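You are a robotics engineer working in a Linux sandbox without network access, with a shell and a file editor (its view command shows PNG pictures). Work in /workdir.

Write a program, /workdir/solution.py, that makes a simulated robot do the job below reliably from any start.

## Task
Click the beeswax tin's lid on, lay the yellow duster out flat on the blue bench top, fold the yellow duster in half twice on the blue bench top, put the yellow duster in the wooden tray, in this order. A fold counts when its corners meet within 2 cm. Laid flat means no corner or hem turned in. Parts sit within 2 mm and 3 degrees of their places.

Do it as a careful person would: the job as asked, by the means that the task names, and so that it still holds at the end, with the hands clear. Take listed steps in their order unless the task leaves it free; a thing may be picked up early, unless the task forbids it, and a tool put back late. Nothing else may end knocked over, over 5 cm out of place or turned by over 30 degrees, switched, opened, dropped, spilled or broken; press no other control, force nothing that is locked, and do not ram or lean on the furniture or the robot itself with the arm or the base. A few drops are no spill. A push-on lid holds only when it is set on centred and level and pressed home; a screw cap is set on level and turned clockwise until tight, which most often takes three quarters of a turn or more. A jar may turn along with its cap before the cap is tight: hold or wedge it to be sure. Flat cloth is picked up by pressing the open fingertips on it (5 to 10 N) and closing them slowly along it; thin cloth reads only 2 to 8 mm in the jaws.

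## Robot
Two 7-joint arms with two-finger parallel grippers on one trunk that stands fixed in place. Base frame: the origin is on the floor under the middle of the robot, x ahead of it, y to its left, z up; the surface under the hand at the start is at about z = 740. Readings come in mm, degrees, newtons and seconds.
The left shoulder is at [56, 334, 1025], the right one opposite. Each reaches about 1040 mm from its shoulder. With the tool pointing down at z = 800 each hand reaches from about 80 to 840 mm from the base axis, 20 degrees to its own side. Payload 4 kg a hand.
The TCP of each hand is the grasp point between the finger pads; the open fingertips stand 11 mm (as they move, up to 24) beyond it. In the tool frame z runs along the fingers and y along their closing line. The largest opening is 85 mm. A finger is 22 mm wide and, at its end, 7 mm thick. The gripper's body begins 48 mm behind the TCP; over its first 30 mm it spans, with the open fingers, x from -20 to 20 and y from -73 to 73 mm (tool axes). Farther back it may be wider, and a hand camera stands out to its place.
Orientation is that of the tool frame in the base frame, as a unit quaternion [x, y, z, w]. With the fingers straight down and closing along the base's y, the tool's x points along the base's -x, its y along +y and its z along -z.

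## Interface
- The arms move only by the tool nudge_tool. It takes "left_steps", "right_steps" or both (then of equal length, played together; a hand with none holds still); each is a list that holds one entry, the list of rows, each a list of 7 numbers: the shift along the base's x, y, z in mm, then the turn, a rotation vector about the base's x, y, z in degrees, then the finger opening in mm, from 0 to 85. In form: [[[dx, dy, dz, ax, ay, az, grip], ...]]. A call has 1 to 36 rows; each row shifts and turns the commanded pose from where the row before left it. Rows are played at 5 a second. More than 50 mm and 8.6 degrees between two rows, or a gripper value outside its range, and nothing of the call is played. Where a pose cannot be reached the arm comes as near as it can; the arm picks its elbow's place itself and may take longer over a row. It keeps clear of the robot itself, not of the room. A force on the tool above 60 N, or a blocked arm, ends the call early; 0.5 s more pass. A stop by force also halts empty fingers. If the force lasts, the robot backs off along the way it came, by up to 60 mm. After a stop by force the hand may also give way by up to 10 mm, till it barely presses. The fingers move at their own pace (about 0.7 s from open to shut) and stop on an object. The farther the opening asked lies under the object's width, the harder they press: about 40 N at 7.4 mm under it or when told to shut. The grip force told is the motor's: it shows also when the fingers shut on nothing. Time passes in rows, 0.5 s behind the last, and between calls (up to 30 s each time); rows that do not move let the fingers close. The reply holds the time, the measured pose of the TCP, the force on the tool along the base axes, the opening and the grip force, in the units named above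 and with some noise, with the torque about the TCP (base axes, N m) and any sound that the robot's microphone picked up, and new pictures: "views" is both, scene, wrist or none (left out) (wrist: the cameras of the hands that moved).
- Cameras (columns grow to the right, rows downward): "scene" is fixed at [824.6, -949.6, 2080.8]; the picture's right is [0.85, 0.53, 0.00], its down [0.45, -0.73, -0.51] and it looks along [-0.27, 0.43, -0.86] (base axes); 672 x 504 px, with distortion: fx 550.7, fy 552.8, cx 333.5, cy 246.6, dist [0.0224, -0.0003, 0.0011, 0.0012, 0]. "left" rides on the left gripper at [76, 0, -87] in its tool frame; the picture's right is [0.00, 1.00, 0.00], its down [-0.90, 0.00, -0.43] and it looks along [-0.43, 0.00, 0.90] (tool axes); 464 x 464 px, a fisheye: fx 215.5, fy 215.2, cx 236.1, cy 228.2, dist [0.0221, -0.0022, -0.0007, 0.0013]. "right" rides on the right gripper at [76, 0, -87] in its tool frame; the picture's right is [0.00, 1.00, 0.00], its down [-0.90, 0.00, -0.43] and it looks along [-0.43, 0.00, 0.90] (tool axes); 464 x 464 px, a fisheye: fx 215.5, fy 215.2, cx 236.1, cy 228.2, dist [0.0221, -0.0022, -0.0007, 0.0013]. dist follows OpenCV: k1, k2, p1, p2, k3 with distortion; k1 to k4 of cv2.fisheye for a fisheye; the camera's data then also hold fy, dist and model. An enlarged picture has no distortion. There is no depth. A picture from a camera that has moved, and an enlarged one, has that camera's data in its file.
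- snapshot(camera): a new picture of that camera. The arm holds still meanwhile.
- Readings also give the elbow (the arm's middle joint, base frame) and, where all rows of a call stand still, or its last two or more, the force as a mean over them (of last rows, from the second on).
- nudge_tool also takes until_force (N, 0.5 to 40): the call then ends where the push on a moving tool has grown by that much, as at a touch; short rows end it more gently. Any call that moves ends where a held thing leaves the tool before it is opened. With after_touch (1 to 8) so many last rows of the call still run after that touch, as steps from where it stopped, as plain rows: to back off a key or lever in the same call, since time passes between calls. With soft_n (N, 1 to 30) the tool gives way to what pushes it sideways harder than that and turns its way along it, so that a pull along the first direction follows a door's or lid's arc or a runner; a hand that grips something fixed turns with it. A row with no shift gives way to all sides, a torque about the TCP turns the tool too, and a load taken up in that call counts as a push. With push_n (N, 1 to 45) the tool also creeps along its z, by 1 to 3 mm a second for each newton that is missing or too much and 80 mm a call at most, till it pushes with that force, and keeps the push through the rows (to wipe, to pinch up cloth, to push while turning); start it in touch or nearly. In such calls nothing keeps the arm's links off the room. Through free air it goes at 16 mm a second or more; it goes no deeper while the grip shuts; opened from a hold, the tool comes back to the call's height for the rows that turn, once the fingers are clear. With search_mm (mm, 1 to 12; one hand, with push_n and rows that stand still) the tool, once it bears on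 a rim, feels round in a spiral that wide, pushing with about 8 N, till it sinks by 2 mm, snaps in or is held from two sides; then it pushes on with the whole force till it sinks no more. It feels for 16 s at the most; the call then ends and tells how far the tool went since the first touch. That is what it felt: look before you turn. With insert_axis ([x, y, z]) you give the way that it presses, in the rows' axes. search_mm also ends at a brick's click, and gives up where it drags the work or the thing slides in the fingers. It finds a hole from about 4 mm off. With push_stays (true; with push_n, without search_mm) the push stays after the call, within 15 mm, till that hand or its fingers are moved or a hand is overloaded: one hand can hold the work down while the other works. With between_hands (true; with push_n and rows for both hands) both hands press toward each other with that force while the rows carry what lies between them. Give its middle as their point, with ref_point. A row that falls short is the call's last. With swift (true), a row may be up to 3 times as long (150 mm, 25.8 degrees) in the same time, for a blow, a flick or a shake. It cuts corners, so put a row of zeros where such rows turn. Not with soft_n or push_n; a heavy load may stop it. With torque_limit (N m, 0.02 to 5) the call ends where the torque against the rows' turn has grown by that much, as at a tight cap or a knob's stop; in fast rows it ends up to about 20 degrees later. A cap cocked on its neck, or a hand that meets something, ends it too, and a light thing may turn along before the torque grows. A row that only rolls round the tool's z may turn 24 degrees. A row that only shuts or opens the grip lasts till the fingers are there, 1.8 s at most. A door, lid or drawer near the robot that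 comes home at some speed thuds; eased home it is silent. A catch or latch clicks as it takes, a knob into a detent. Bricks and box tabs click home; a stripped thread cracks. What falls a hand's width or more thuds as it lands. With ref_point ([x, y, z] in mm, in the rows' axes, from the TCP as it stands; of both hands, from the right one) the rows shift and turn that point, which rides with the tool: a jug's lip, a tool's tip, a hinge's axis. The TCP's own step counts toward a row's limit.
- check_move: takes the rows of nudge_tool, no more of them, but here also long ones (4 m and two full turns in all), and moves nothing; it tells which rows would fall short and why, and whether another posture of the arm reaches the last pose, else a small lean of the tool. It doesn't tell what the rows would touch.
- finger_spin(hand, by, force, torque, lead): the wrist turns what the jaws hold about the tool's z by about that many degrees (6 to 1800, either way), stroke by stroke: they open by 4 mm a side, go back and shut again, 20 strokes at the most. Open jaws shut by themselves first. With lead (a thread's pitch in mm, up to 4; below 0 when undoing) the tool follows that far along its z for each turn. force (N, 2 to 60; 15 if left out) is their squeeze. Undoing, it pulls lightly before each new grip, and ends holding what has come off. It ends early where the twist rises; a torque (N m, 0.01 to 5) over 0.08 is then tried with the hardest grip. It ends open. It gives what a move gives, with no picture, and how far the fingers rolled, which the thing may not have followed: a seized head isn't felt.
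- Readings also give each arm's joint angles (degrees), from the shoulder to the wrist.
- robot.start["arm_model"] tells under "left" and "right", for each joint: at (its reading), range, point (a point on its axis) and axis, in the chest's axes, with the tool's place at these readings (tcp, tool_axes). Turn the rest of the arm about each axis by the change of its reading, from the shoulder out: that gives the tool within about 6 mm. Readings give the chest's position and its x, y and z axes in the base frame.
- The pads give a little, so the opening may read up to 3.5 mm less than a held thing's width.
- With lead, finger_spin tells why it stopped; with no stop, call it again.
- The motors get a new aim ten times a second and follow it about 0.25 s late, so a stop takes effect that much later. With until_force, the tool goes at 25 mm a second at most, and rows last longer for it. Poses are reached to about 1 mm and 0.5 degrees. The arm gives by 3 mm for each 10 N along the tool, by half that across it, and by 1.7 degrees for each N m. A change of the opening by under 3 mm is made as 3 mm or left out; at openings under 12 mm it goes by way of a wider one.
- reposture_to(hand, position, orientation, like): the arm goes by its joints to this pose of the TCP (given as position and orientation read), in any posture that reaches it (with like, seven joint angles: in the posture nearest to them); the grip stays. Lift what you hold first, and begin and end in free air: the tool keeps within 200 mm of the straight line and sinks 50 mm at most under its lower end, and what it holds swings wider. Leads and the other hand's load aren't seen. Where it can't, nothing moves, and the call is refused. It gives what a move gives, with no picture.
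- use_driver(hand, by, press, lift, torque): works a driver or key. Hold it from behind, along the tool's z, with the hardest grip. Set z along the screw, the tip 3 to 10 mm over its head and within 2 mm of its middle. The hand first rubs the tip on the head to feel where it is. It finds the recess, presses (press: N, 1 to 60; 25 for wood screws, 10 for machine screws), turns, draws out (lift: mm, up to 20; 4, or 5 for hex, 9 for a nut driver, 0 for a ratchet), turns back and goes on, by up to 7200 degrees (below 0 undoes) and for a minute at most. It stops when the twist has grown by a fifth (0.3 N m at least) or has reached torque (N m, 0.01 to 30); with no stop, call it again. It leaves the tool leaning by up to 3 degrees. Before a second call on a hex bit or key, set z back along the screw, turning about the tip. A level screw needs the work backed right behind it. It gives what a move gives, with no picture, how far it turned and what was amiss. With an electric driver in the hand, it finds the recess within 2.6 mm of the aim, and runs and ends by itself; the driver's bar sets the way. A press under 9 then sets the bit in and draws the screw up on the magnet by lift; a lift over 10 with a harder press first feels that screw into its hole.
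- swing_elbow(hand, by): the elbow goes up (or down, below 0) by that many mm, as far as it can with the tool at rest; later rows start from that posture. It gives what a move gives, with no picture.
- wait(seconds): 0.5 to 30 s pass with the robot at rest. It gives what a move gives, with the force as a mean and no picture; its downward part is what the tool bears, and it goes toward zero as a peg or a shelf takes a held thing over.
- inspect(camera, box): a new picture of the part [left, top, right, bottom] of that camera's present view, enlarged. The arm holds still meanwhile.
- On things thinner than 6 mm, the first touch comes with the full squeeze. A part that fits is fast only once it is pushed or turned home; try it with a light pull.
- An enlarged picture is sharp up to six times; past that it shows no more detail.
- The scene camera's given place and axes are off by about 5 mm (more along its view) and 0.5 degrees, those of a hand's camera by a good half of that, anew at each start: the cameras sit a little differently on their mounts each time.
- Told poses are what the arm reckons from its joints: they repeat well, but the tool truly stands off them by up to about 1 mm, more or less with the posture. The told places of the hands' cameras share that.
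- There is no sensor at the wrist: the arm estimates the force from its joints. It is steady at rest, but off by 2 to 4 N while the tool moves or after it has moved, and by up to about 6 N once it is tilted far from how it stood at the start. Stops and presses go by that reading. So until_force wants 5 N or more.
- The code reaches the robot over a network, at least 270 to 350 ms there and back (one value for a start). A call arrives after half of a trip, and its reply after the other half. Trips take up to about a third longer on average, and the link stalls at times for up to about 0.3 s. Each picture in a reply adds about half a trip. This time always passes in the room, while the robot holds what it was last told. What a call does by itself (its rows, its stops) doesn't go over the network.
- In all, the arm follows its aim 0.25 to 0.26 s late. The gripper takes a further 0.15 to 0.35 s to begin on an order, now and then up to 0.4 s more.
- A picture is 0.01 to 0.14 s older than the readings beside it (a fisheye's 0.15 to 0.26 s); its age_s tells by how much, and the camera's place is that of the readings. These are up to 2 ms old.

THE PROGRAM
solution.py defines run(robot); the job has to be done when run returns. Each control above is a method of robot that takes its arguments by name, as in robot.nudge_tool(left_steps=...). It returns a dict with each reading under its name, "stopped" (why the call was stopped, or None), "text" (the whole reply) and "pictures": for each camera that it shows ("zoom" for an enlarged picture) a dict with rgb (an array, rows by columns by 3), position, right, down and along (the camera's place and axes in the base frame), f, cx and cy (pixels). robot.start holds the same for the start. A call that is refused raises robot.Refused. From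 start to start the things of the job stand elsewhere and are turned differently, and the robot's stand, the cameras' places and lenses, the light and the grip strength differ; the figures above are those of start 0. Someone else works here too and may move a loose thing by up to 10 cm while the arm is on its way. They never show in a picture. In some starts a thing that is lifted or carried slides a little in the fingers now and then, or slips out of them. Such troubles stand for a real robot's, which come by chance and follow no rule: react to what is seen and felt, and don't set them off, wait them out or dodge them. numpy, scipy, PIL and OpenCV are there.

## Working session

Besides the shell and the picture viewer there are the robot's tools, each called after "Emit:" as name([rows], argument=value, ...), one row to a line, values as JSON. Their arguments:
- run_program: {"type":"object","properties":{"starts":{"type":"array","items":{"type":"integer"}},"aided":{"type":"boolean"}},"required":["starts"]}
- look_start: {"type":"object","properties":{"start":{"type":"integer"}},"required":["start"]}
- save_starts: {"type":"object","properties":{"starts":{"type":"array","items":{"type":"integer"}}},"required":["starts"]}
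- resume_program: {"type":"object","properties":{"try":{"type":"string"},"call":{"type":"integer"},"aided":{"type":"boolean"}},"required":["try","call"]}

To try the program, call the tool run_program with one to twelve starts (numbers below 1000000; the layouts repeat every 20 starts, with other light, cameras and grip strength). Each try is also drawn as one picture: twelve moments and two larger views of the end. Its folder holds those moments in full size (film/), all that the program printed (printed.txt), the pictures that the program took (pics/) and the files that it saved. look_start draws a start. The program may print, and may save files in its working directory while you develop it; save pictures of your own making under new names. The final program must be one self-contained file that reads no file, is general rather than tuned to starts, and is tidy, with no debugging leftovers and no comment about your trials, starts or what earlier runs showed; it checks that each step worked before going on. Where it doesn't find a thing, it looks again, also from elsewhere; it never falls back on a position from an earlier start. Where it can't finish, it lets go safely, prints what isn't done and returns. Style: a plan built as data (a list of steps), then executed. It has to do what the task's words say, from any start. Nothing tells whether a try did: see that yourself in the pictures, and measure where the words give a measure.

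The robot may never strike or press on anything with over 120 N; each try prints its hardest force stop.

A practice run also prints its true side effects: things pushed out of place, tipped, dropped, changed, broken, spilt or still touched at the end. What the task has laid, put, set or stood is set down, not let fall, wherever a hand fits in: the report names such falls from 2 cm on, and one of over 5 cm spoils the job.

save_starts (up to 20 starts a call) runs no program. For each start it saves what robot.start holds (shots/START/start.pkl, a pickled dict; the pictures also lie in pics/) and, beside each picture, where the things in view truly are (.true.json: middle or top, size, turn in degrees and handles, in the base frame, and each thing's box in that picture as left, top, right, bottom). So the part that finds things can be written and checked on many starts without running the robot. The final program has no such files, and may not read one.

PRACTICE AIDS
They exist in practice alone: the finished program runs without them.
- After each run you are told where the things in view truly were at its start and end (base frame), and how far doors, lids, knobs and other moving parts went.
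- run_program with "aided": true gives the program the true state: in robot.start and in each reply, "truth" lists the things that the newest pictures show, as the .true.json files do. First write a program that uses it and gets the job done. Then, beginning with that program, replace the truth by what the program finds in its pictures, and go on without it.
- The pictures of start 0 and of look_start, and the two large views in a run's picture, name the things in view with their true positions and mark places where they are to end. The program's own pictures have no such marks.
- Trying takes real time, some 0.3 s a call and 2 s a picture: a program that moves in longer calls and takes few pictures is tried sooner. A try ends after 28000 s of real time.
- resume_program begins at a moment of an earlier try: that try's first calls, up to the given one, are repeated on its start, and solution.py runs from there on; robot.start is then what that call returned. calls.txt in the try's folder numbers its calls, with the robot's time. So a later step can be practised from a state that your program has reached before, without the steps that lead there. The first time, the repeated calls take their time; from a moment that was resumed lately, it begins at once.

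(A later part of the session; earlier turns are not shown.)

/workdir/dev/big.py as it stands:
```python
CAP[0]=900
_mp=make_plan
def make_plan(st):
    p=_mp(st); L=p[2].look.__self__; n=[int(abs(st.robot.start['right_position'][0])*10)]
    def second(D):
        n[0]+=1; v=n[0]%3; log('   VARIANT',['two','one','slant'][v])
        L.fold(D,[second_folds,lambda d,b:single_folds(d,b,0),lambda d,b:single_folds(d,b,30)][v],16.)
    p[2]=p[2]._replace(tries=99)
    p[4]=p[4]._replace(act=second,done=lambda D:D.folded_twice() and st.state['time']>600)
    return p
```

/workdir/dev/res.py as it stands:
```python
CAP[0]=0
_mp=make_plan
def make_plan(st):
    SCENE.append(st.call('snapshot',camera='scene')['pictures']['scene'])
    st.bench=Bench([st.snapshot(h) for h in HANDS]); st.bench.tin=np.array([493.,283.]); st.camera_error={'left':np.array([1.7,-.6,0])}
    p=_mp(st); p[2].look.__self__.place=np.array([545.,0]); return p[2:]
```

View /workdir/dev/s.png

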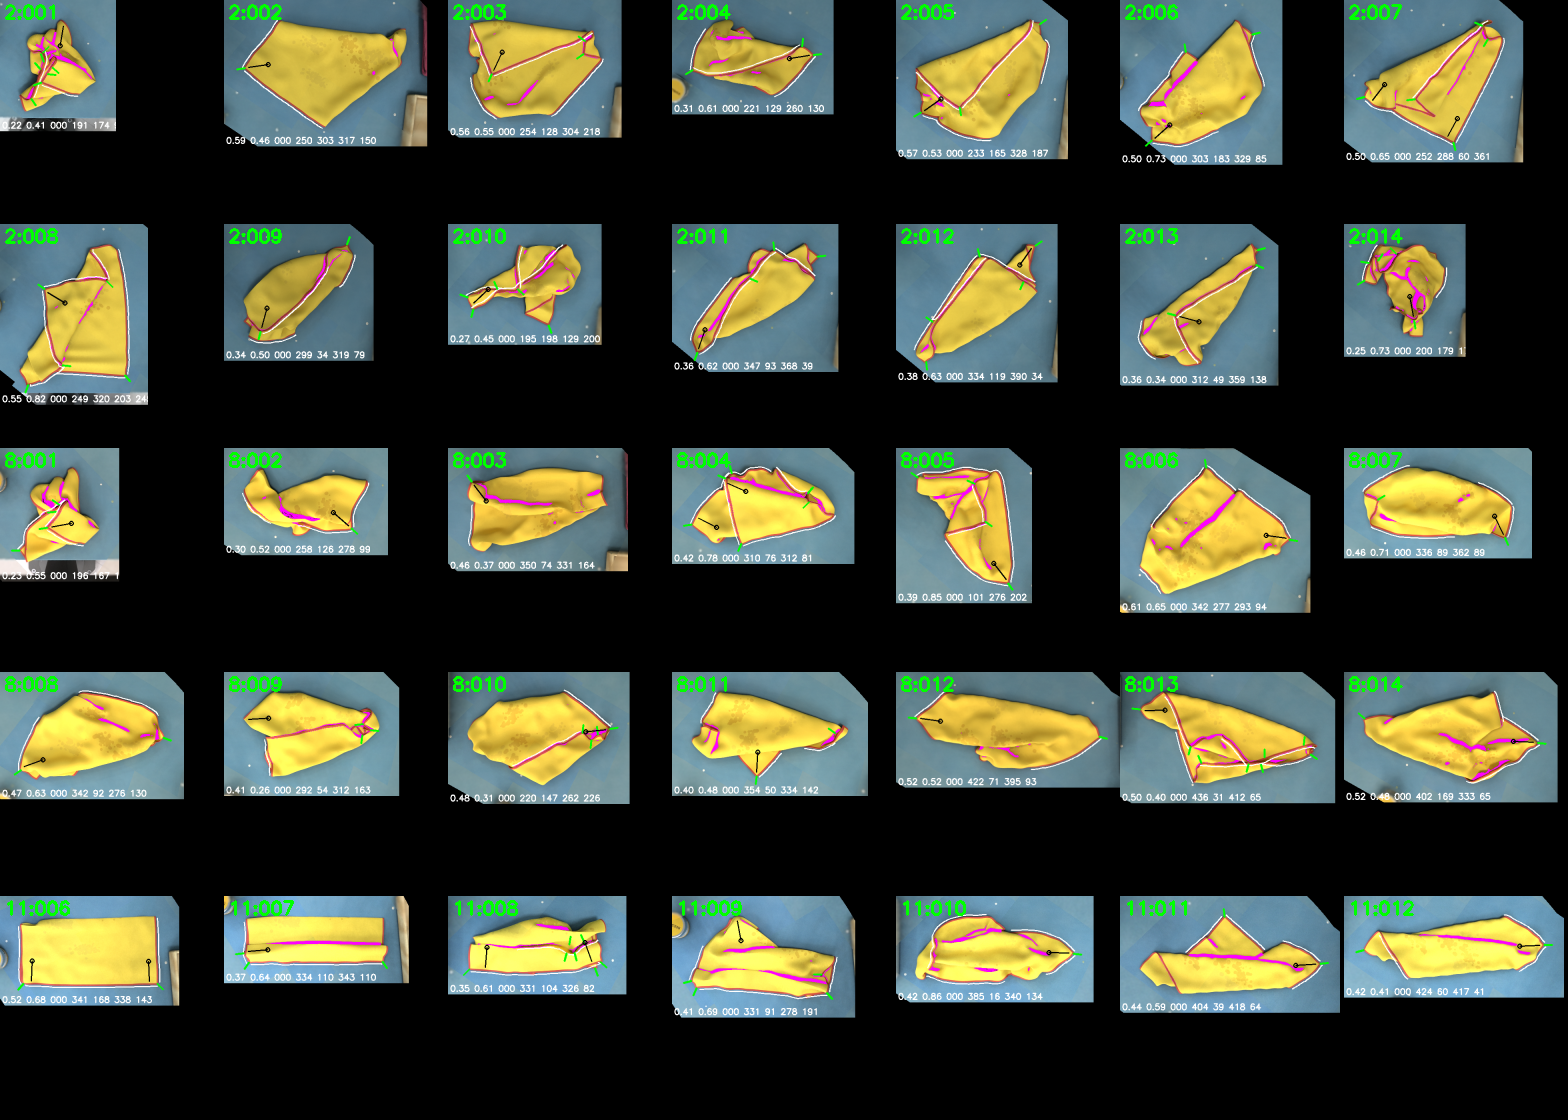

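```bash
cd /workdir/dev; wc -l core.py see.py plan.py job.py draw.py dbg.py big.py res.py; cat core.py
```

```text
  282 core.py
  344 see.py
  254 plan.py
  433 job.py
   11 draw.py
  101 dbg.py
   10 big.py
    6 res.py
 1441 total
"""Close the beeswax tin, lay the duster flat, fold it twice and put it in the tray.

Lengths are in mm and angles in degrees, in the robot's base frame.
"""
import contextlib
import functools
import itertools
from collections import namedtuple

import cv2
import numpy as np
from scipy import ndimage
from scipy.spatial.transform import Rotation

HANDS = ("left", "right")
SIDE = {"left": 1, "right": -1}
SHOULDER = {"left": np.array([60.0, 330.0, 1025.0]), "right": np.array([60.0, -330.0, 1025.0])}
UP = np.array([0.0, 0.0, 1.0])
FINGER = 23.0           # from the TCP to the ends of the shut fingers
WRIST = 333.0           # from there back to the wrist
REACH = (275.0, 705.0)  # comfortable distances of the wrist from its shoulder
CAMERA = 76.0           # how far a hand's camera stands out from the fingers' axis
CAMERA_BACK = 110.0     # how far it sits behind the fingertips
HAND_WIDTH = 196.0      # the room that a hand needs there
BENCH = 740.0           # height of the bench top
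BENCH_DEPTH = 570.0     # how far back from its front edge it may be used
LID, TIN, SHUT_TIN = 11.0, 28.0, 30.0    # heights of the lid, the tin, and both together
TRAY, TRAY_RIM, TRAY_FLOOR = 240.0, 30.0, 5.0  # the tray's width and heights
DUSTER = 330.0                           # length of the duster's side
HEM_TINT = np.array([0.82, 0.35, 0.88])  # colour of its hem, as shares of its yellow
LANDING = 14.0          # height of the fingertips when they let go of a fold
PRESS = 7.5             # newtons on the fingertips while they pinch


class Setback(Exception):
    """An attempt went wrong in a way that a fresh look and another try may mend."""


# ---------------------------------------------------------------- geometry

def norm(v):
    return np.linalg.norm(v, axis=-1)


def unit(v):
    return np.asarray(v, float) / max(norm(v), 1e-9)


def heading(angle):
    return np.array([np.cos(np.radians(angle)), np.sin(np.radians(angle))])


def azimuth(v):
    return float(np.degrees(np.arctan2(v[1], v[0])))


def wrap(angle):
    return (angle + 180.0) % 360.0 - 180.0


def across(v):
    """The vector turned a quarter turn to the left."""
    return np.array([-v[1], v[0]])


def above(xy, height):
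    return np.array([xy[0], xy[1], BENCH + height])


def other(hand):
    return HANDS[1 - HANDS.index(hand)]


class Pose(namedtuple("Pose", "tip yaw lean")):
    """A hand's pose: where its fingertips are, the azimuth of its camera's side,
    and the level vector (in degrees) by which its fingers lean off straight down."""

    def rotation(self):
        tilt = Rotation.from_rotvec([self.lean[1], -self.lean[0], 0.0], degrees=True)
        return tilt * Rotation.from_euler("xz", [180.0, self.yaw], degrees=True)

    def behind(self, by):
        return self.tip - self.rotation().apply([0.0, 0.0, by])

    def tcp(self):
        return self.behind(FINGER)

    def shifted(self, by):
        return Pose(self.tip + by, self.yaw, self.lean)

    def towards(self, other, share):
        return Pose(*(a + (b - a) * share for a, b in zip(self, other)))


def outward(hand, point):
    """Azimuth from the shoulder to a point; the wrist's roll is centred with the camera on this side."""
    return azimuth(point[:2] - SHOULDER[hand][:2])


def overreach(hand, tip, lean):
    angle = np.radians(norm(lean))
    wrist = tip - WRIST * np.r_[np.sin(angle) * unit(lean), -np.cos(angle)]
    distance = norm(wrist - SHOULDER[hand])
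    return max(distance - REACH[1], REACH[0] - distance, 0.0)


def free_pose(hand, tip, yaw, aside=(0.0, 0.0)):
    """The most upright pose that reaches a point with ease, leaning along the arm and by `aside`."""
    way = heading(outward(hand, tip))
    least = (tip[2] - 1030.0) / 4.5
    leans = [way * angle + aside for angle in sorted(np.arange(least if least > 0 else -25.0, 66.0), key=abs)]
    return Pose(tip, yaw, min(leans, key=lambda lean: overreach(hand, tip, lean)))


def level_poses(hand, tip, yaw, slant=0.0):
    """Poses that reach a point with both fingertips equally high, the most upright first."""
    leans = [heading(yaw) * angle for angle in sorted(range(-34, 35, 2), key=abs) if abs(angle) >= slant]
    return [Pose(tip + UP * 0.19 * norm(lean), yaw, lean) for lean in leans if overreach(hand, tip, lean) == 0]


def apart(first, second):
    """Whether two hands have room for each other's cameras, side by side or one over the other."""
    staggered = abs(norm(first.lean) - norm(second.lean)) >= 30
    return norm(first.behind(CAMERA_BACK) - second.behind(CAMERA_BACK)) >= HAND_WIDTH - 48 * staggered


def side_by_side(choices):
    """The most upright poses, one from each hand's list, that keep the hands apart; or None."""
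    fitting = [poses for poses in itertools.product(*choices.values()) if len(poses) == 1 or apart(*poses)]
    return dict(zip(choices, min(fitting, key=lambda poses: sum(pose.lean @ pose.lean for pose in poses)))) if fitting else None


def splay(reach):
    """The lean that keeps a hand clear of the other, when it is so far from the middle between them."""
    return np.degrees(np.arcsin(max(HAND_WIDTH / 2 + 2 - reach, 0.0) / CAMERA_BACK))


def yaw_for(hand, point, closing, then=0.0):
    """The yaw that closes the jaws along a direction and leaves room to turn on by `then`."""
    centre = outward(hand, point) - then / 2
    return centre + (azimuth(closing) - centre) % 180.0 - 90.0


def parked(hand):
    tip = np.array([400.0, 480.0 * SIDE[hand], 1030.0])
    return Pose(tip, outward(hand, tip), np.zeros(2))


def look_pose(hand, place, height, turns=(0, 50, -50, 90, -90)):
    """A pose from which the hand's camera sees a place from above, clear of the fingers."""
    way = heading(outward(hand, place))
    poses = []
    for lean, turn in itertools.product(range(0, 46, 3), turns):
        pose = Pose(above(place - way * height * np.tan(np.radians(lean)), height), azimuth(way) + turn, way * lean)
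        pose = pose.shifted(np.r_[-CAMERA * heading(pose.yaw), 0.0])
        poses.append((overreach(hand, pose.tip, pose.lean) + 0.01 * lean + 0.0001 * abs(turn), pose))
    return min(poses, key=lambda entry: entry[0])[1]


# ---------------------------------------------------------------- moving

class Arms:
    """The robot's two arms, moved through lists of poses."""

    def __init__(self, robot):
        self.robot = robot
        self.state = dict(robot.start)
        self.opening = {hand: 85.0 for hand in HANDS}
        self.sounds = ""

    def call(self, control, **arguments):
        reply = getattr(self.robot, control)(**arguments)
        self.state.update(reply)
        self.sounds += "".join(line for line in reply["text"].splitlines() if "heard" in line)
        return reply

    def gap(self, hand):
        return self.state[hand + "_finger_gap"]

    def squeeze(self, hand):
        return self.state[hand + "_grip_force"]

    def pose(self, hand):
        rotation = Rotation.from_quat(self.state[hand + "_orientation"])
        along = rotation.apply(UP)
        tip = np.array(self.state[hand + "_position"]) + FINGER * along
        lean = unit(along[:2]) * np.degrees(np.arccos(np.clip(-along[2], -1, 1)))
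        yaw = azimuth((rotation * Pose(tip, 0.0, lean).rotation().inv()).apply([1.0, 0.0, 0.0]))
        centre = outward(hand, tip)
        return Pose(tip, centre + wrap(yaw - centre), lean)

    def rows(self, paths, speed, turn, tilting=8.0):
        """Rows that lead each hand through its poses, the hands keeping in step."""
        now = {hand: self.pose(hand) for hand in paths}
        rows = {hand: [] for hand in paths}
        legs = [dict(zip(paths, poses)) for poses in zip(*paths.values())]
        for leg, pace in zip(legs, np.broadcast_to(speed, len(legs))):
            count = 1
            for hand, goal in leg.items():
                tilt = norm(goal.lean - now[hand].lean)
                swing = np.hypot(goal.yaw - now[hand].yaw, tilt)
                count = max(count, 5 * norm(goal.tip - now[hand].tip) / pace, swing / turn, tilt / tilting)
            shares = np.linspace(0, 1, int(np.ceil(count)) + 1)
            for hand, goal in leg.items():
                poses = [now[hand].towards(goal, share) for share in shares]
                for a, b in zip(poses, poses[1:]):
                    spin = (b.rotation() * a.rotation().inv()).as_rotvec(degrees=True)
                    rows[hand].append([*(b.tcp() - a.tcp()), *spin, self.opening[hand]])
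                now[hand] = goal
        return rows

    @staticmethod
    def steps(rows, part=slice(None)):
        return {hand + "_steps": [np.round(own[part], 3).tolist()] for hand, own in rows.items()}

    def play(self, rows, **options):
        every = np.concatenate(list(rows.values()))
        if norm(every[:, :3]).max() > 49.5 or norm(every[:, 3:6]).max() > 8.5:
            options["swift"] = True
        for first in range(0, len(every) // len(rows), 36):
            reply = self.call("nudge_tool", **self.steps(rows, slice(first, first + 36)), **options)
            if reply["stopped"]:
                break
        return reply

    def miss(self, goals):
        return max(norm(self.pose(hand).tip - goal.tip) for hand, goal in goals.items())

    def move(self, paths, speed=200.0, turn=8.0):
        """Move through free air; a move that is cut short is a setback."""
        goals = {hand: path[-1] for hand, path in paths.items()}
        reply = self.play(self.rows(paths, speed, turn))
        if not reply["stopped"] and self.miss(goals) > 8:
            reply = self.play(self.rows({hand: [goal] for hand, goal in goals.items()}, 100.0, turn))
        if reply["stopped"] or self.miss(goals) > 25:
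            raise Setback(reply["stopped"] or "an arm fell short of its goal")

    def lower(self, poses, force=8.0):
        """Go slowly to poses, ending early at a touch."""
        self.play(self.rows({hand: [pose] for hand, pose in poses.items()}, 25.0, 8.0), until_force=force)

    def lift(self, hands, by=80.0):
        """Raise the hands; two of them also draw apart."""
        now = {hand: self.pose(hand) for hand in hands}
        middle = np.mean([pose.tip[:2] for pose in now.values()], axis=0)
        self.move({hand: [pose.shifted(UP * min(by, 40)),
                          free_pose(hand, pose.tip + np.r_[30 * unit(pose.tip[:2] - middle), by], pose.yaw, pose.lean)]
                   for hand, pose in now.items()})

    def height(self, hand):
        return self.pose(hand).tip[2] - BENCH

    def can_move(self, paths):
        reply = self.call("check_move", **self.steps(self.rows(paths, 2000.0, 60.0, 60.0)))
        return "short" not in reply["text"]

    def stay(self, hands, count=1, opening=None, **options):
        """Rows that stand still, to press or to work the fingers."""
        if opening is not None:
            self.opening.update(dict.fromkeys(hands, opening))
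        return self.play({hand: [[0.0] * 6 + [self.opening[hand]]] * count for hand in hands}, **options)


# ---------------------------------------------------------------- seeing

def project(picture, points):
    """Pixel coordinates of points in the base frame."""
    axes = np.array([picture["right"], picture["down"], picture["along"]])
    local = (points - np.asarray(picture["position"])) @ axes.T
    k = picture.get("dist")
    if picture.get("model") == "fisheye":
        radius = norm(local[..., :2]) + 1e-9
        angle = np.arctan2(radius, local[..., 2])
        scale = angle * np.polyval([k[3], k[2], k[1], k[0], 1.0], angle ** 2) / radius
    else:
        scale = 1.0 / np.maximum(local[..., 2], 1e-3)
        if picture.get("model") == "radial":
            scale = scale * np.polyval([k[1], k[0], 1.0], (norm(local[..., :2]) * scale) ** 2)
    focal = [picture["f"], picture.get("fy", picture["f"])]
    return local[..., :2] * scale[..., None] * focal + [picture["cx"], picture["cy"]]
```

```bash
cd /workdir/dev; cat see.py
```

```text
class TopView:
    """Pictures redrawn, each over the one before, as a map of a level plane with columns along x and rows along y."""

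    def __init__(self, pictures, low, high, step=1.0, height=0.0):
        self.low, self.step = np.asarray(low, float), step
        self.eye = np.asarray(pictures[0]["position"])
        self.points = np.dstack(np.meshgrid(*(np.arange(a, b, step) for a, b in zip(low, high))))
        plane = np.dstack([self.points, np.full(self.points.shape[:2], BENCH + height)])
        self.rgb = np.zeros(plane.shape, np.uint8)
        self.seen = np.zeros(plane.shape[:2], bool)
        for picture in pictures:
            pixels = project(picture, plane).astype(np.float32)
            seen = np.all((pixels > 1) & (pixels < np.subtract(picture["rgb"].shape[1::-1], 2)), axis=-1)
            if picture.get("model") == "fisheye":
                from_middle = pixels - [picture["cx"], picture["cy"]]
                seen &= (norm(from_middle) < 215) & (from_middle[..., 1] < 24)
            rgb = cv2.remap(cv2.GaussianBlur(picture["rgb"], (0, 0), 0.5), pixels, None, cv2.INTER_LINEAR)
            shared = seen & self.seen
            gain = self.rgb[shared].sum(axis=0) / (rgb[shared].sum(axis=0) + 1.0) if shared.any() else 1.0
            self.rgb[seen] = np.clip(rgb[seen] * gain, 0, 255)
            self.seen |= seen
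        hue, saturation, value = cv2.split(cv2.cvtColor(self.rgb, cv2.COLOR_RGB2HSV))
        self.blue = (hue > 82) & (hue < 118) & (saturation > 35) & (value > 25)
        self.yellow = (hue > 13) & (hue < 38) & (saturation > 125) & (value > 40)
        red, green, blue = cv2.split(self.rgb.astype(np.float32))
        self.warmth = (red - blue) / (red + blue + 10) * (green > blue - 3)

    def place(self, pixels):
        return self.low + self.step * np.asarray(pixels, float)

    def read(self, layer, points):
        pixels = np.round((points - self.low) / self.step).astype(int)
        pixels = np.clip(pixels, 0, [layer.shape[1] - 1, layer.shape[0] - 1])
        return layer[pixels[..., 1], pixels[..., 0]]

    def depth(self, mask):
        """How far each place lies inside a mask."""
        return np.minimum(cv2.distanceTransform(mask.astype(np.uint8), cv2.DIST_L2, 5), 1e4) * self.step

    def grown(self, mask, by):
        return self.depth(~mask) <= by if by > 0 else self.depth(mask) > -by

    def behind_tin(self, place):
        """The part of the bench that the shut tin hides."""
        top = place + (place - self.eye[:2]) * SHUT_TIN / (self.eye[2] - BENCH - SHUT_TIN)
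        return (norm(self.points - place) < 31) | (norm(self.points - top) < 36)

    def cloth(self, bench):
        """The duster's mask (the largest yellow patch on the bench, with its hem) and how much of the hem's red shows."""
        possible = bench.inside(self.points) > -25
        if bench.tin is not None:
            possible &= ~self.behind_tin(bench.tin)
        solid = self.grown(self.grown(self.yellow & possible, -3), 3)
        body = largest(self.grown(solid, 7)) & solid
        around = self.grown(body, 60) & self.blue
        if not body.any() or not around.any():
            return body, body
        yellow, blue = np.median(self.rgb[body], axis=0), np.median(self.rgb[around], axis=0)
        shares = self.rgb @ np.linalg.pinv([yellow, blue, yellow * HEM_TINT])
        shares /= np.maximum(shares.sum(axis=-1, keepdims=True), 0.2)
        coloured = (shares[..., 1] < 0.5) & (shares[..., 0] + shares[..., 2] > 0.3)
        mask = filled(largest(self.grown(body, 11) & coloured & possible))
        return mask, mask * shares[..., 2]


def largest(mask):
    count, labels, stats, _ = cv2.connectedComponentsWithStats(mask.astype(np.uint8))
    return labels == 1 + np.argmax(stats[1:, cv2.CC_STAT_AREA]) if count > 1 else mask


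def contours(mask):
    found, _ = cv2.findContours(mask.astype(np.uint8), cv2.RETR_EXTERNAL, cv2.CHAIN_APPROX_NONE)
    return [contour[:, 0] for contour in found]


def filled(mask):
    return cv2.fillPoly(np.zeros(mask.shape, np.uint8), contours(mask), 1) > 0 if mask.any() else mask


Disc = namedtuple("Disc", "place lettered")


def find_discs(picture, bench, around, height, reach=320.0):
    """The round, warm-coloured tops in view, the nearest first: the tin's plain wax and the lid's lettered label."""
    view = TopView([picture], around - reach, around + reach, 1.5, height)
    warm = filled((view.warmth > 0.1) & (bench.inside(view.points) > -25))
    depth = view.depth(warm)
    peaks, count = ndimage.label((depth == ndimage.maximum_filter(depth, 27)) & (depth > 18) & (depth < 34))
    value = view.rgb.max(axis=-1)
    print_shade = cv2.morphologyEx(value, cv2.MORPH_BLACKHAT, np.ones((9, 9), np.uint8)) / (value + 1.0)
    circle = heading(np.arange(0, 360, 10)).T
    discs = []
    for label in range(1, count + 1):
        place = view.points[peaks == label].mean(axis=0)
        ring = place + circle * (depth[peaks == label].max() + 11)
        if view.read(view.seen & ~warm, ring).mean() > 0.72 and all(norm(place - disc.place) > 30 for disc in discs):
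            discs.append(Disc(place, bool(np.percentile(print_shade[norm(view.points - place) < 16], 90) > 0.13)))
    return sorted(discs, key=lambda disc: norm(disc.place - around))


def disc_middle(picture, near, height):
    """The exact middle of a warm-coloured top, from a circle fitted to its edge."""
    view = TopView([picture], near - 42, near + 42, 0.25, height)
    level = np.median(view.warmth[norm(view.points - near) < 15])
    top = filled(largest(view.grown(view.grown(view.warmth > max(level / 2, 0.05), -2), 2)))
    if top.sum() * view.step ** 2 < 1000:
        raise Setback("the tin or its lid is not where it was seen")
    edge = view.place(contours(top)[0]) - near
    fits = np.ones(len(edge), bool)
    for _ in range(6):
        solution = np.linalg.lstsq(np.c_[2 * edge[fits], np.ones(fits.sum())], norm(edge[fits]) ** 2, rcond=None)[0]
        miss = abs(norm(edge - solution[:2]) - np.sqrt(solution[2] + solution[:2] @ solution[:2]))
        fits = miss <= max(np.percentile(miss, 70), 0.3)
    return near + solution[:2]


Tray = namedtuple("Tray", "centre yaw match")


def find_tray(picture, around):
    """The square that best has wood just inside its edge and blue bench just outside."""
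    view = TopView([picture], around - 300, around + 300, 3.0, TRAY_RIM)
    contrast = (view.seen & (view.warmth > 0.03)).astype(np.float32) - (view.seen & view.blue)
    offsets = np.dstack(np.meshgrid(*[np.arange(-62, 63) * view.step] * 2))
    trays = []
    for yaw in range(-44, 46, 2):
        beyond = np.maximum(abs(offsets @ heading(yaw)), abs(offsets @ heading(yaw + 90))) - TRAY / 2
        rim = -np.sign(beyond) * (abs(beyond) < 12)
        match = cv2.filter2D(contrast, -1, rim / abs(rim).sum(), borderType=cv2.BORDER_CONSTANT)
        _, best, _, pixel = cv2.minMaxLoc(match)
        trays.append(Tray(view.place(pixel), yaw, best))
    return max(trays, key=lambda tray: tray.match)


Edge = namedtuple("Edge", "middle inward length hemmed")
Hem = namedtuple("Hem", "points cornered")  # the points run with the cloth on their left; is each end a corner?


class Duster:
    """The duster as one view from above shows it. Its outline runs anticlockwise."""

    SPACING = 4.0

    def __init__(self, view, bench):
        self.view = view
        self.mask, tint = view.cloth(bench)
        self.red = tint > 0.3
        self.area = self.mask.sum() * view.step ** 2
        if self.area < 8000:
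            raise Setback("the duster is not in view")
        self.centre = view.points[self.mask].mean(axis=0)
        contour = ndimage.gaussian_filter1d(view.place(contours(self.mask)[0][::-1]), 1.5, axis=0, mode="wrap")
        travel = np.r_[0, np.cumsum(norm(np.diff(contour, axis=0)))]
        self.outline = contour[np.searchsorted(travel, np.arange(0, travel[-1], self.SPACING))]
        self.hemmed = ndimage.median_filter(view.read(view.grown(self.red, 4.5), self.outline), 5, mode="wrap")
        self.inner_hem = self.red & view.grown(self.mask, -11)
        self.redness = cv2.GaussianBlur(np.clip(4 * tint - 0.5, 0, 1), (0, 0), 1.5 / view.step)

    def angles(self, reach):
        """The inner angle at each point of the outline, and the direction that halves it."""
        ahead, behind = (np.roll(self.outline, shift, axis=0) - self.outline for shift in (-reach, reach))
        ahead, behind = (np.degrees(np.arctan2(way[:, 1], way[:, 0])) for way in (ahead, behind))
        inner = (behind - ahead) % 360
        return inner, ahead + inner / 2

    def rays(self, points, azimuths, length):
        """How red it is at steps along rays from points."""
        steps = heading(azimuths).T[:, None] * np.linspace(3, length, 8)[:, None]
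        return self.view.read(self.redness, points[..., None, None, :] + steps)

    def hem_corners(self):
        """Where two hems meet square: the place and the hems' azimuths, with the cloth between them anticlockwise."""
        points = self.view.points[self.redness > 0.4]
        reds = np.sort(self.rays(points, np.arange(0, 360, 10), 26), axis=-1)
        arms = reds[..., :3].mean(axis=-1) - 0.8 * np.roll(reds[..., 1:7].mean(axis=-1), 18, axis=1)
        scores = np.stack([np.minimum(arms, np.roll(arms, -gap, axis=1)) for gap in range(7, 12)], axis=-1)
        depth = self.view.depth(self.mask)
        found = []
        while scores.size and scores.max() > 0.3:
            index, first, gap = np.unravel_index(scores.argmax(), scores.shape)
            point, legs = points[index], np.array([first, first + 7 + gap]) * 10.0
            scores[norm(points - point) < 20] = 0
            outer, inner = sorted(self.view.read(depth, point + heading(legs).T * 24))
            doubles_back = self.view.read(depth, point) < 8 and outer < 7 and inner > 14
            if self.view.read(self.mask, point + heading(legs.mean()) * 20) and not doubles_back:
                found.append((point, legs))
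        return found

    def trace(self, point, way):
        """Follow a hem for as long as it runs on without a bend."""
        points, ways = [point], [way]
        turns = np.arange(-21, 22, 7)
        while len(points) < 90:
            scores = self.rays(points[-1], ways[-1] + turns, 12).mean(axis=-1) - 0.002 * abs(turns)
            way = ways[-1] + turns[np.argmax(scores)]
            if scores.max() < 0.25 or abs(way - np.median(ways[-16:])) > 36 or abs(way - np.median(ways[:10])) > 55:
                break
            points.append(points[-1] + self.SPACING * heading(way))
            ways.append(way)
        return points

    def hems(self):
        """The lengths of hem of which it is plain on which side their cloth lies."""
        runs = []
        for point, (first, second) in self.hem_corners:
            runs += [self.trace(point, first), self.trace(point, second)[::-1]]
        angles, inward = self.angles(5)
        for index in np.flatnonzero(self.hemmed & (abs(angles - 180) < 15))[::3]:
            point = self.outline[index] + heading(inward[index]) * 2
            if all(norm(run - point).min() > 8 for run in runs):
                runs.append(self.trace(point, inward[index] + 90)[:0:-1] + self.trace(point, inward[index] - 90))
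        hems = []
        for run in sorted(map(np.array, runs), key=len, reverse=True):
            if len(run) > 20 and all(norm(hem.points - run[len(run) // 2]).min() > 6 for hem in hems):
                near = [[point for point, _ in self.hem_corners if norm(point - end) < 14] for end in run[[0, -1]]]
                run[[0, -1]] = [points[0] if points else end for points, end in zip(near, run[[0, -1]])]
                hems.append(Hem(run, [bool(points) for points in near]))
        return hems

    def seams(self):
        """Where one layer ends on another, as a line of hem or of shadow shows."""
        green = cv2.GaussianBlur(self.view.rgb[..., 1].astype(np.float32), (0, 0), 1.0)
        dark = cv2.morphologyEx(green, cv2.MORPH_BLACKHAT, np.ones((13, 13), np.uint8))
        return (self.red | (dark > 0.16 * (green + dark + 1))) & self.view.grown(self.mask, -7)

    def doubt(self, bite):
        """How much speaks against a bite taking just one layer: seams between the fingers, or a fold close by."""
        patch = bite.span(3, 24)[:, None] + np.outer(np.linspace(-11, 11, 7), across(bite.way))
        crossed = self.view.read(self.seams, patch[3:]).any(axis=0).mean()
        folds = self.outline[~self.hemmed]
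        from_fold = norm(bite.span()[:, None] - folds).min(initial=99.0)
        return 90 * crossed + 300 * (1 - self.view.read(self.mask, patch[4:]).mean()) + 1.6 * max(45 - from_fold, 0)

    def tips(self):
        """The outline's points that stick out: place, way inward, and whether each is a hemmed corner."""
        angles, halfway = self.angles(9)
        sharpest = (angles == ndimage.minimum_filter1d(angles, 13, mode="wrap")) & (angles < 150)
        return [(self.outline[i], heading(halfway[i]), any(norm(point - self.outline[i]) < 12 for point, _ in self.hem_corners))
                for i in np.flatnonzero(sharpest)]

    def corners(self):
        """The four corners of the rectangle that the outline comes nearest to, anticlockwise."""
        box = cv2.boxPoints(cv2.minAreaRect(self.outline.astype(np.float32)))
        box = box[np.argsort([azimuth(corner - self.centre) for corner in box])]
        return np.array([self.outline[np.argmax(self.outline @ unit(unit(corner - box[i - 1]) + unit(corner - box[i - 3])))]
                         for i, corner in enumerate(box)])

    def edges(self):
        """The sides between those corners, each as the line that its middle part follows."""
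        corners = self.corners()
        edges = []
        for first, second in zip(corners, np.roll(corners, -1, axis=0)):
            middle, along, length = (first + second) / 2, unit(second - first), norm(second - first)
            ahead, inward = (self.outline - middle) @ along, (self.outline - middle) @ across(along)
            on_edge = (abs(inward) < 25) & (abs(ahead) < 0.4 * length)
            slope, offset = np.polyfit(ahead[on_edge], inward[on_edge], 1) if on_edge.sum() > 5 else (0.0, 0.0)
            edges.append(Edge(middle + across(along) * offset, unit(across(along) - along * slope), length,
                              self.hemmed[on_edge].sum() / max(on_edge.sum(), 1)))
        return edges

    def chord(self, point, way):
        """Where a line through a point enters the duster and where it leaves."""
        line = point + np.outer(np.arange(-380.0, 380.0), way)
        return line[np.flatnonzero(self.view.read(self.mask, line))[[0, -1]]]

    def flaps(self, least=10.0):
        """Hem that lies turned in on top: for each piece, its innermost point and the edge next to that."""
        depth = self.view.depth(self.mask) * self.red
        labels, count = ndimage.label(depth > least)
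        found = []
        for label in range(1, count + 1):
            if (labels == label).sum() * self.view.step ** 2 > 15:
                tip = self.view.points[ndimage.maximum_position(depth, labels, label)]
                found.append((tip, self.outline[np.argmin(norm(self.outline - tip))]))
        return sorted(found, key=lambda flap: -norm(flap[0] - flap[1]))

    def is_rectangle(self, length, width, short_by, long_by):
        corners = self.corners()
        sides = np.sort(norm(corners - np.roll(corners, 1, axis=0))) - [width, width, length, length]
        diagonals = norm(corners[:2] - corners[2:]) - np.hypot(length, width)
        return (-short_by < sides.min() and sides.max() < long_by and diagonals.min() > -1.3 * short_by
                and self.area > (length - short_by / 2) * (width - short_by / 2))

    def lies_flat(self):
        return self.is_rectangle(DUSTER, DUSTER, 16, 25) and self.hemmed.mean() > 0.96 and not self.flaps(11)

    def folded_once(self):
        return self.is_rectangle(DUSTER, DUSTER / 2, 22, 22) and not self.flaps(22)

    def folded_twice(self):
        return self.is_rectangle(DUSTER / 2, DUSTER / 2, 24, 24) and not self.flaps(28)


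class Bench:
    """A map of where the bench top is bare, kept up from the pictures of the hand cameras."""

    LOW, HIGH, STEP = (150.0, -800.0), (1110.0, 800.0), 4.0

    def __init__(self, pictures):
        views = [TopView([picture], self.LOW, self.HIGH, self.STEP) for picture in pictures]
        top = largest(np.any([view.blue & view.seen for view in views], axis=0))
        if top.sum() * self.STEP ** 2 < 100000:
            raise Setback("the bench top is not in view")
        x, y = views[0].points[..., 0], views[0].points[..., 1]
        self.front = float(np.percentile(x[0, top.argmax(axis=1)][top.sum(axis=1) > 20], 45))
        self.ends = np.percentile(y[top & (x < self.front + 300)], [0.2, 99.8])
        self.tin = None
        self.bare = abs(y - self.ends.mean()) < 290
        for picture in pictures:
            self.update(picture)

    def spot(self, back, aside):
        """The place that lies so far back from the middle of the front edge, and so far to the left."""
        return np.array([self.front + back, self.ends.mean() + aside])

    def inside(self, points):
        """How far points lie inside the bench top's edges."""
        x, y = points[..., 0], points[..., 1]
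        return np.min([x - self.front, self.front + BENCH_DEPTH - x, y - self.ends[0], self.ends[1] - y], axis=0)

    def update(self, picture):
        if self.tin is not None:
            discs = find_discs(picture, self, self.tin, SHUT_TIN, 170.0)
            self.tin = next((disc.place for disc in discs if disc.lettered), self.tin)
        view = self.view = TopView([picture], self.LOW, self.HIGH, self.STEP)
        cloth = view.cloth(self)[0]
        fresh = view.seen & ~view.grown(cloth, 8) if cloth.sum() * self.STEP ** 2 > 8000 else view.seen
        self.bare[fresh] = view.grown(view.grown(view.blue, 8), -8)[fresh]
        free = self.bare | (self.inside(view.points) < 12)
        if self.tin is not None:
            free &= norm(view.points - self.tin) > 32
        self.distances = view.depth(free)

    def room(self, points):
        """How far points lie from the other things on the bench."""
        return self.view.read(self.distances, points)

    def clearance(self, points):
        """How far points lie from those things and from the edges."""
        return np.minimum(self.room(points), self.inside(points))
```

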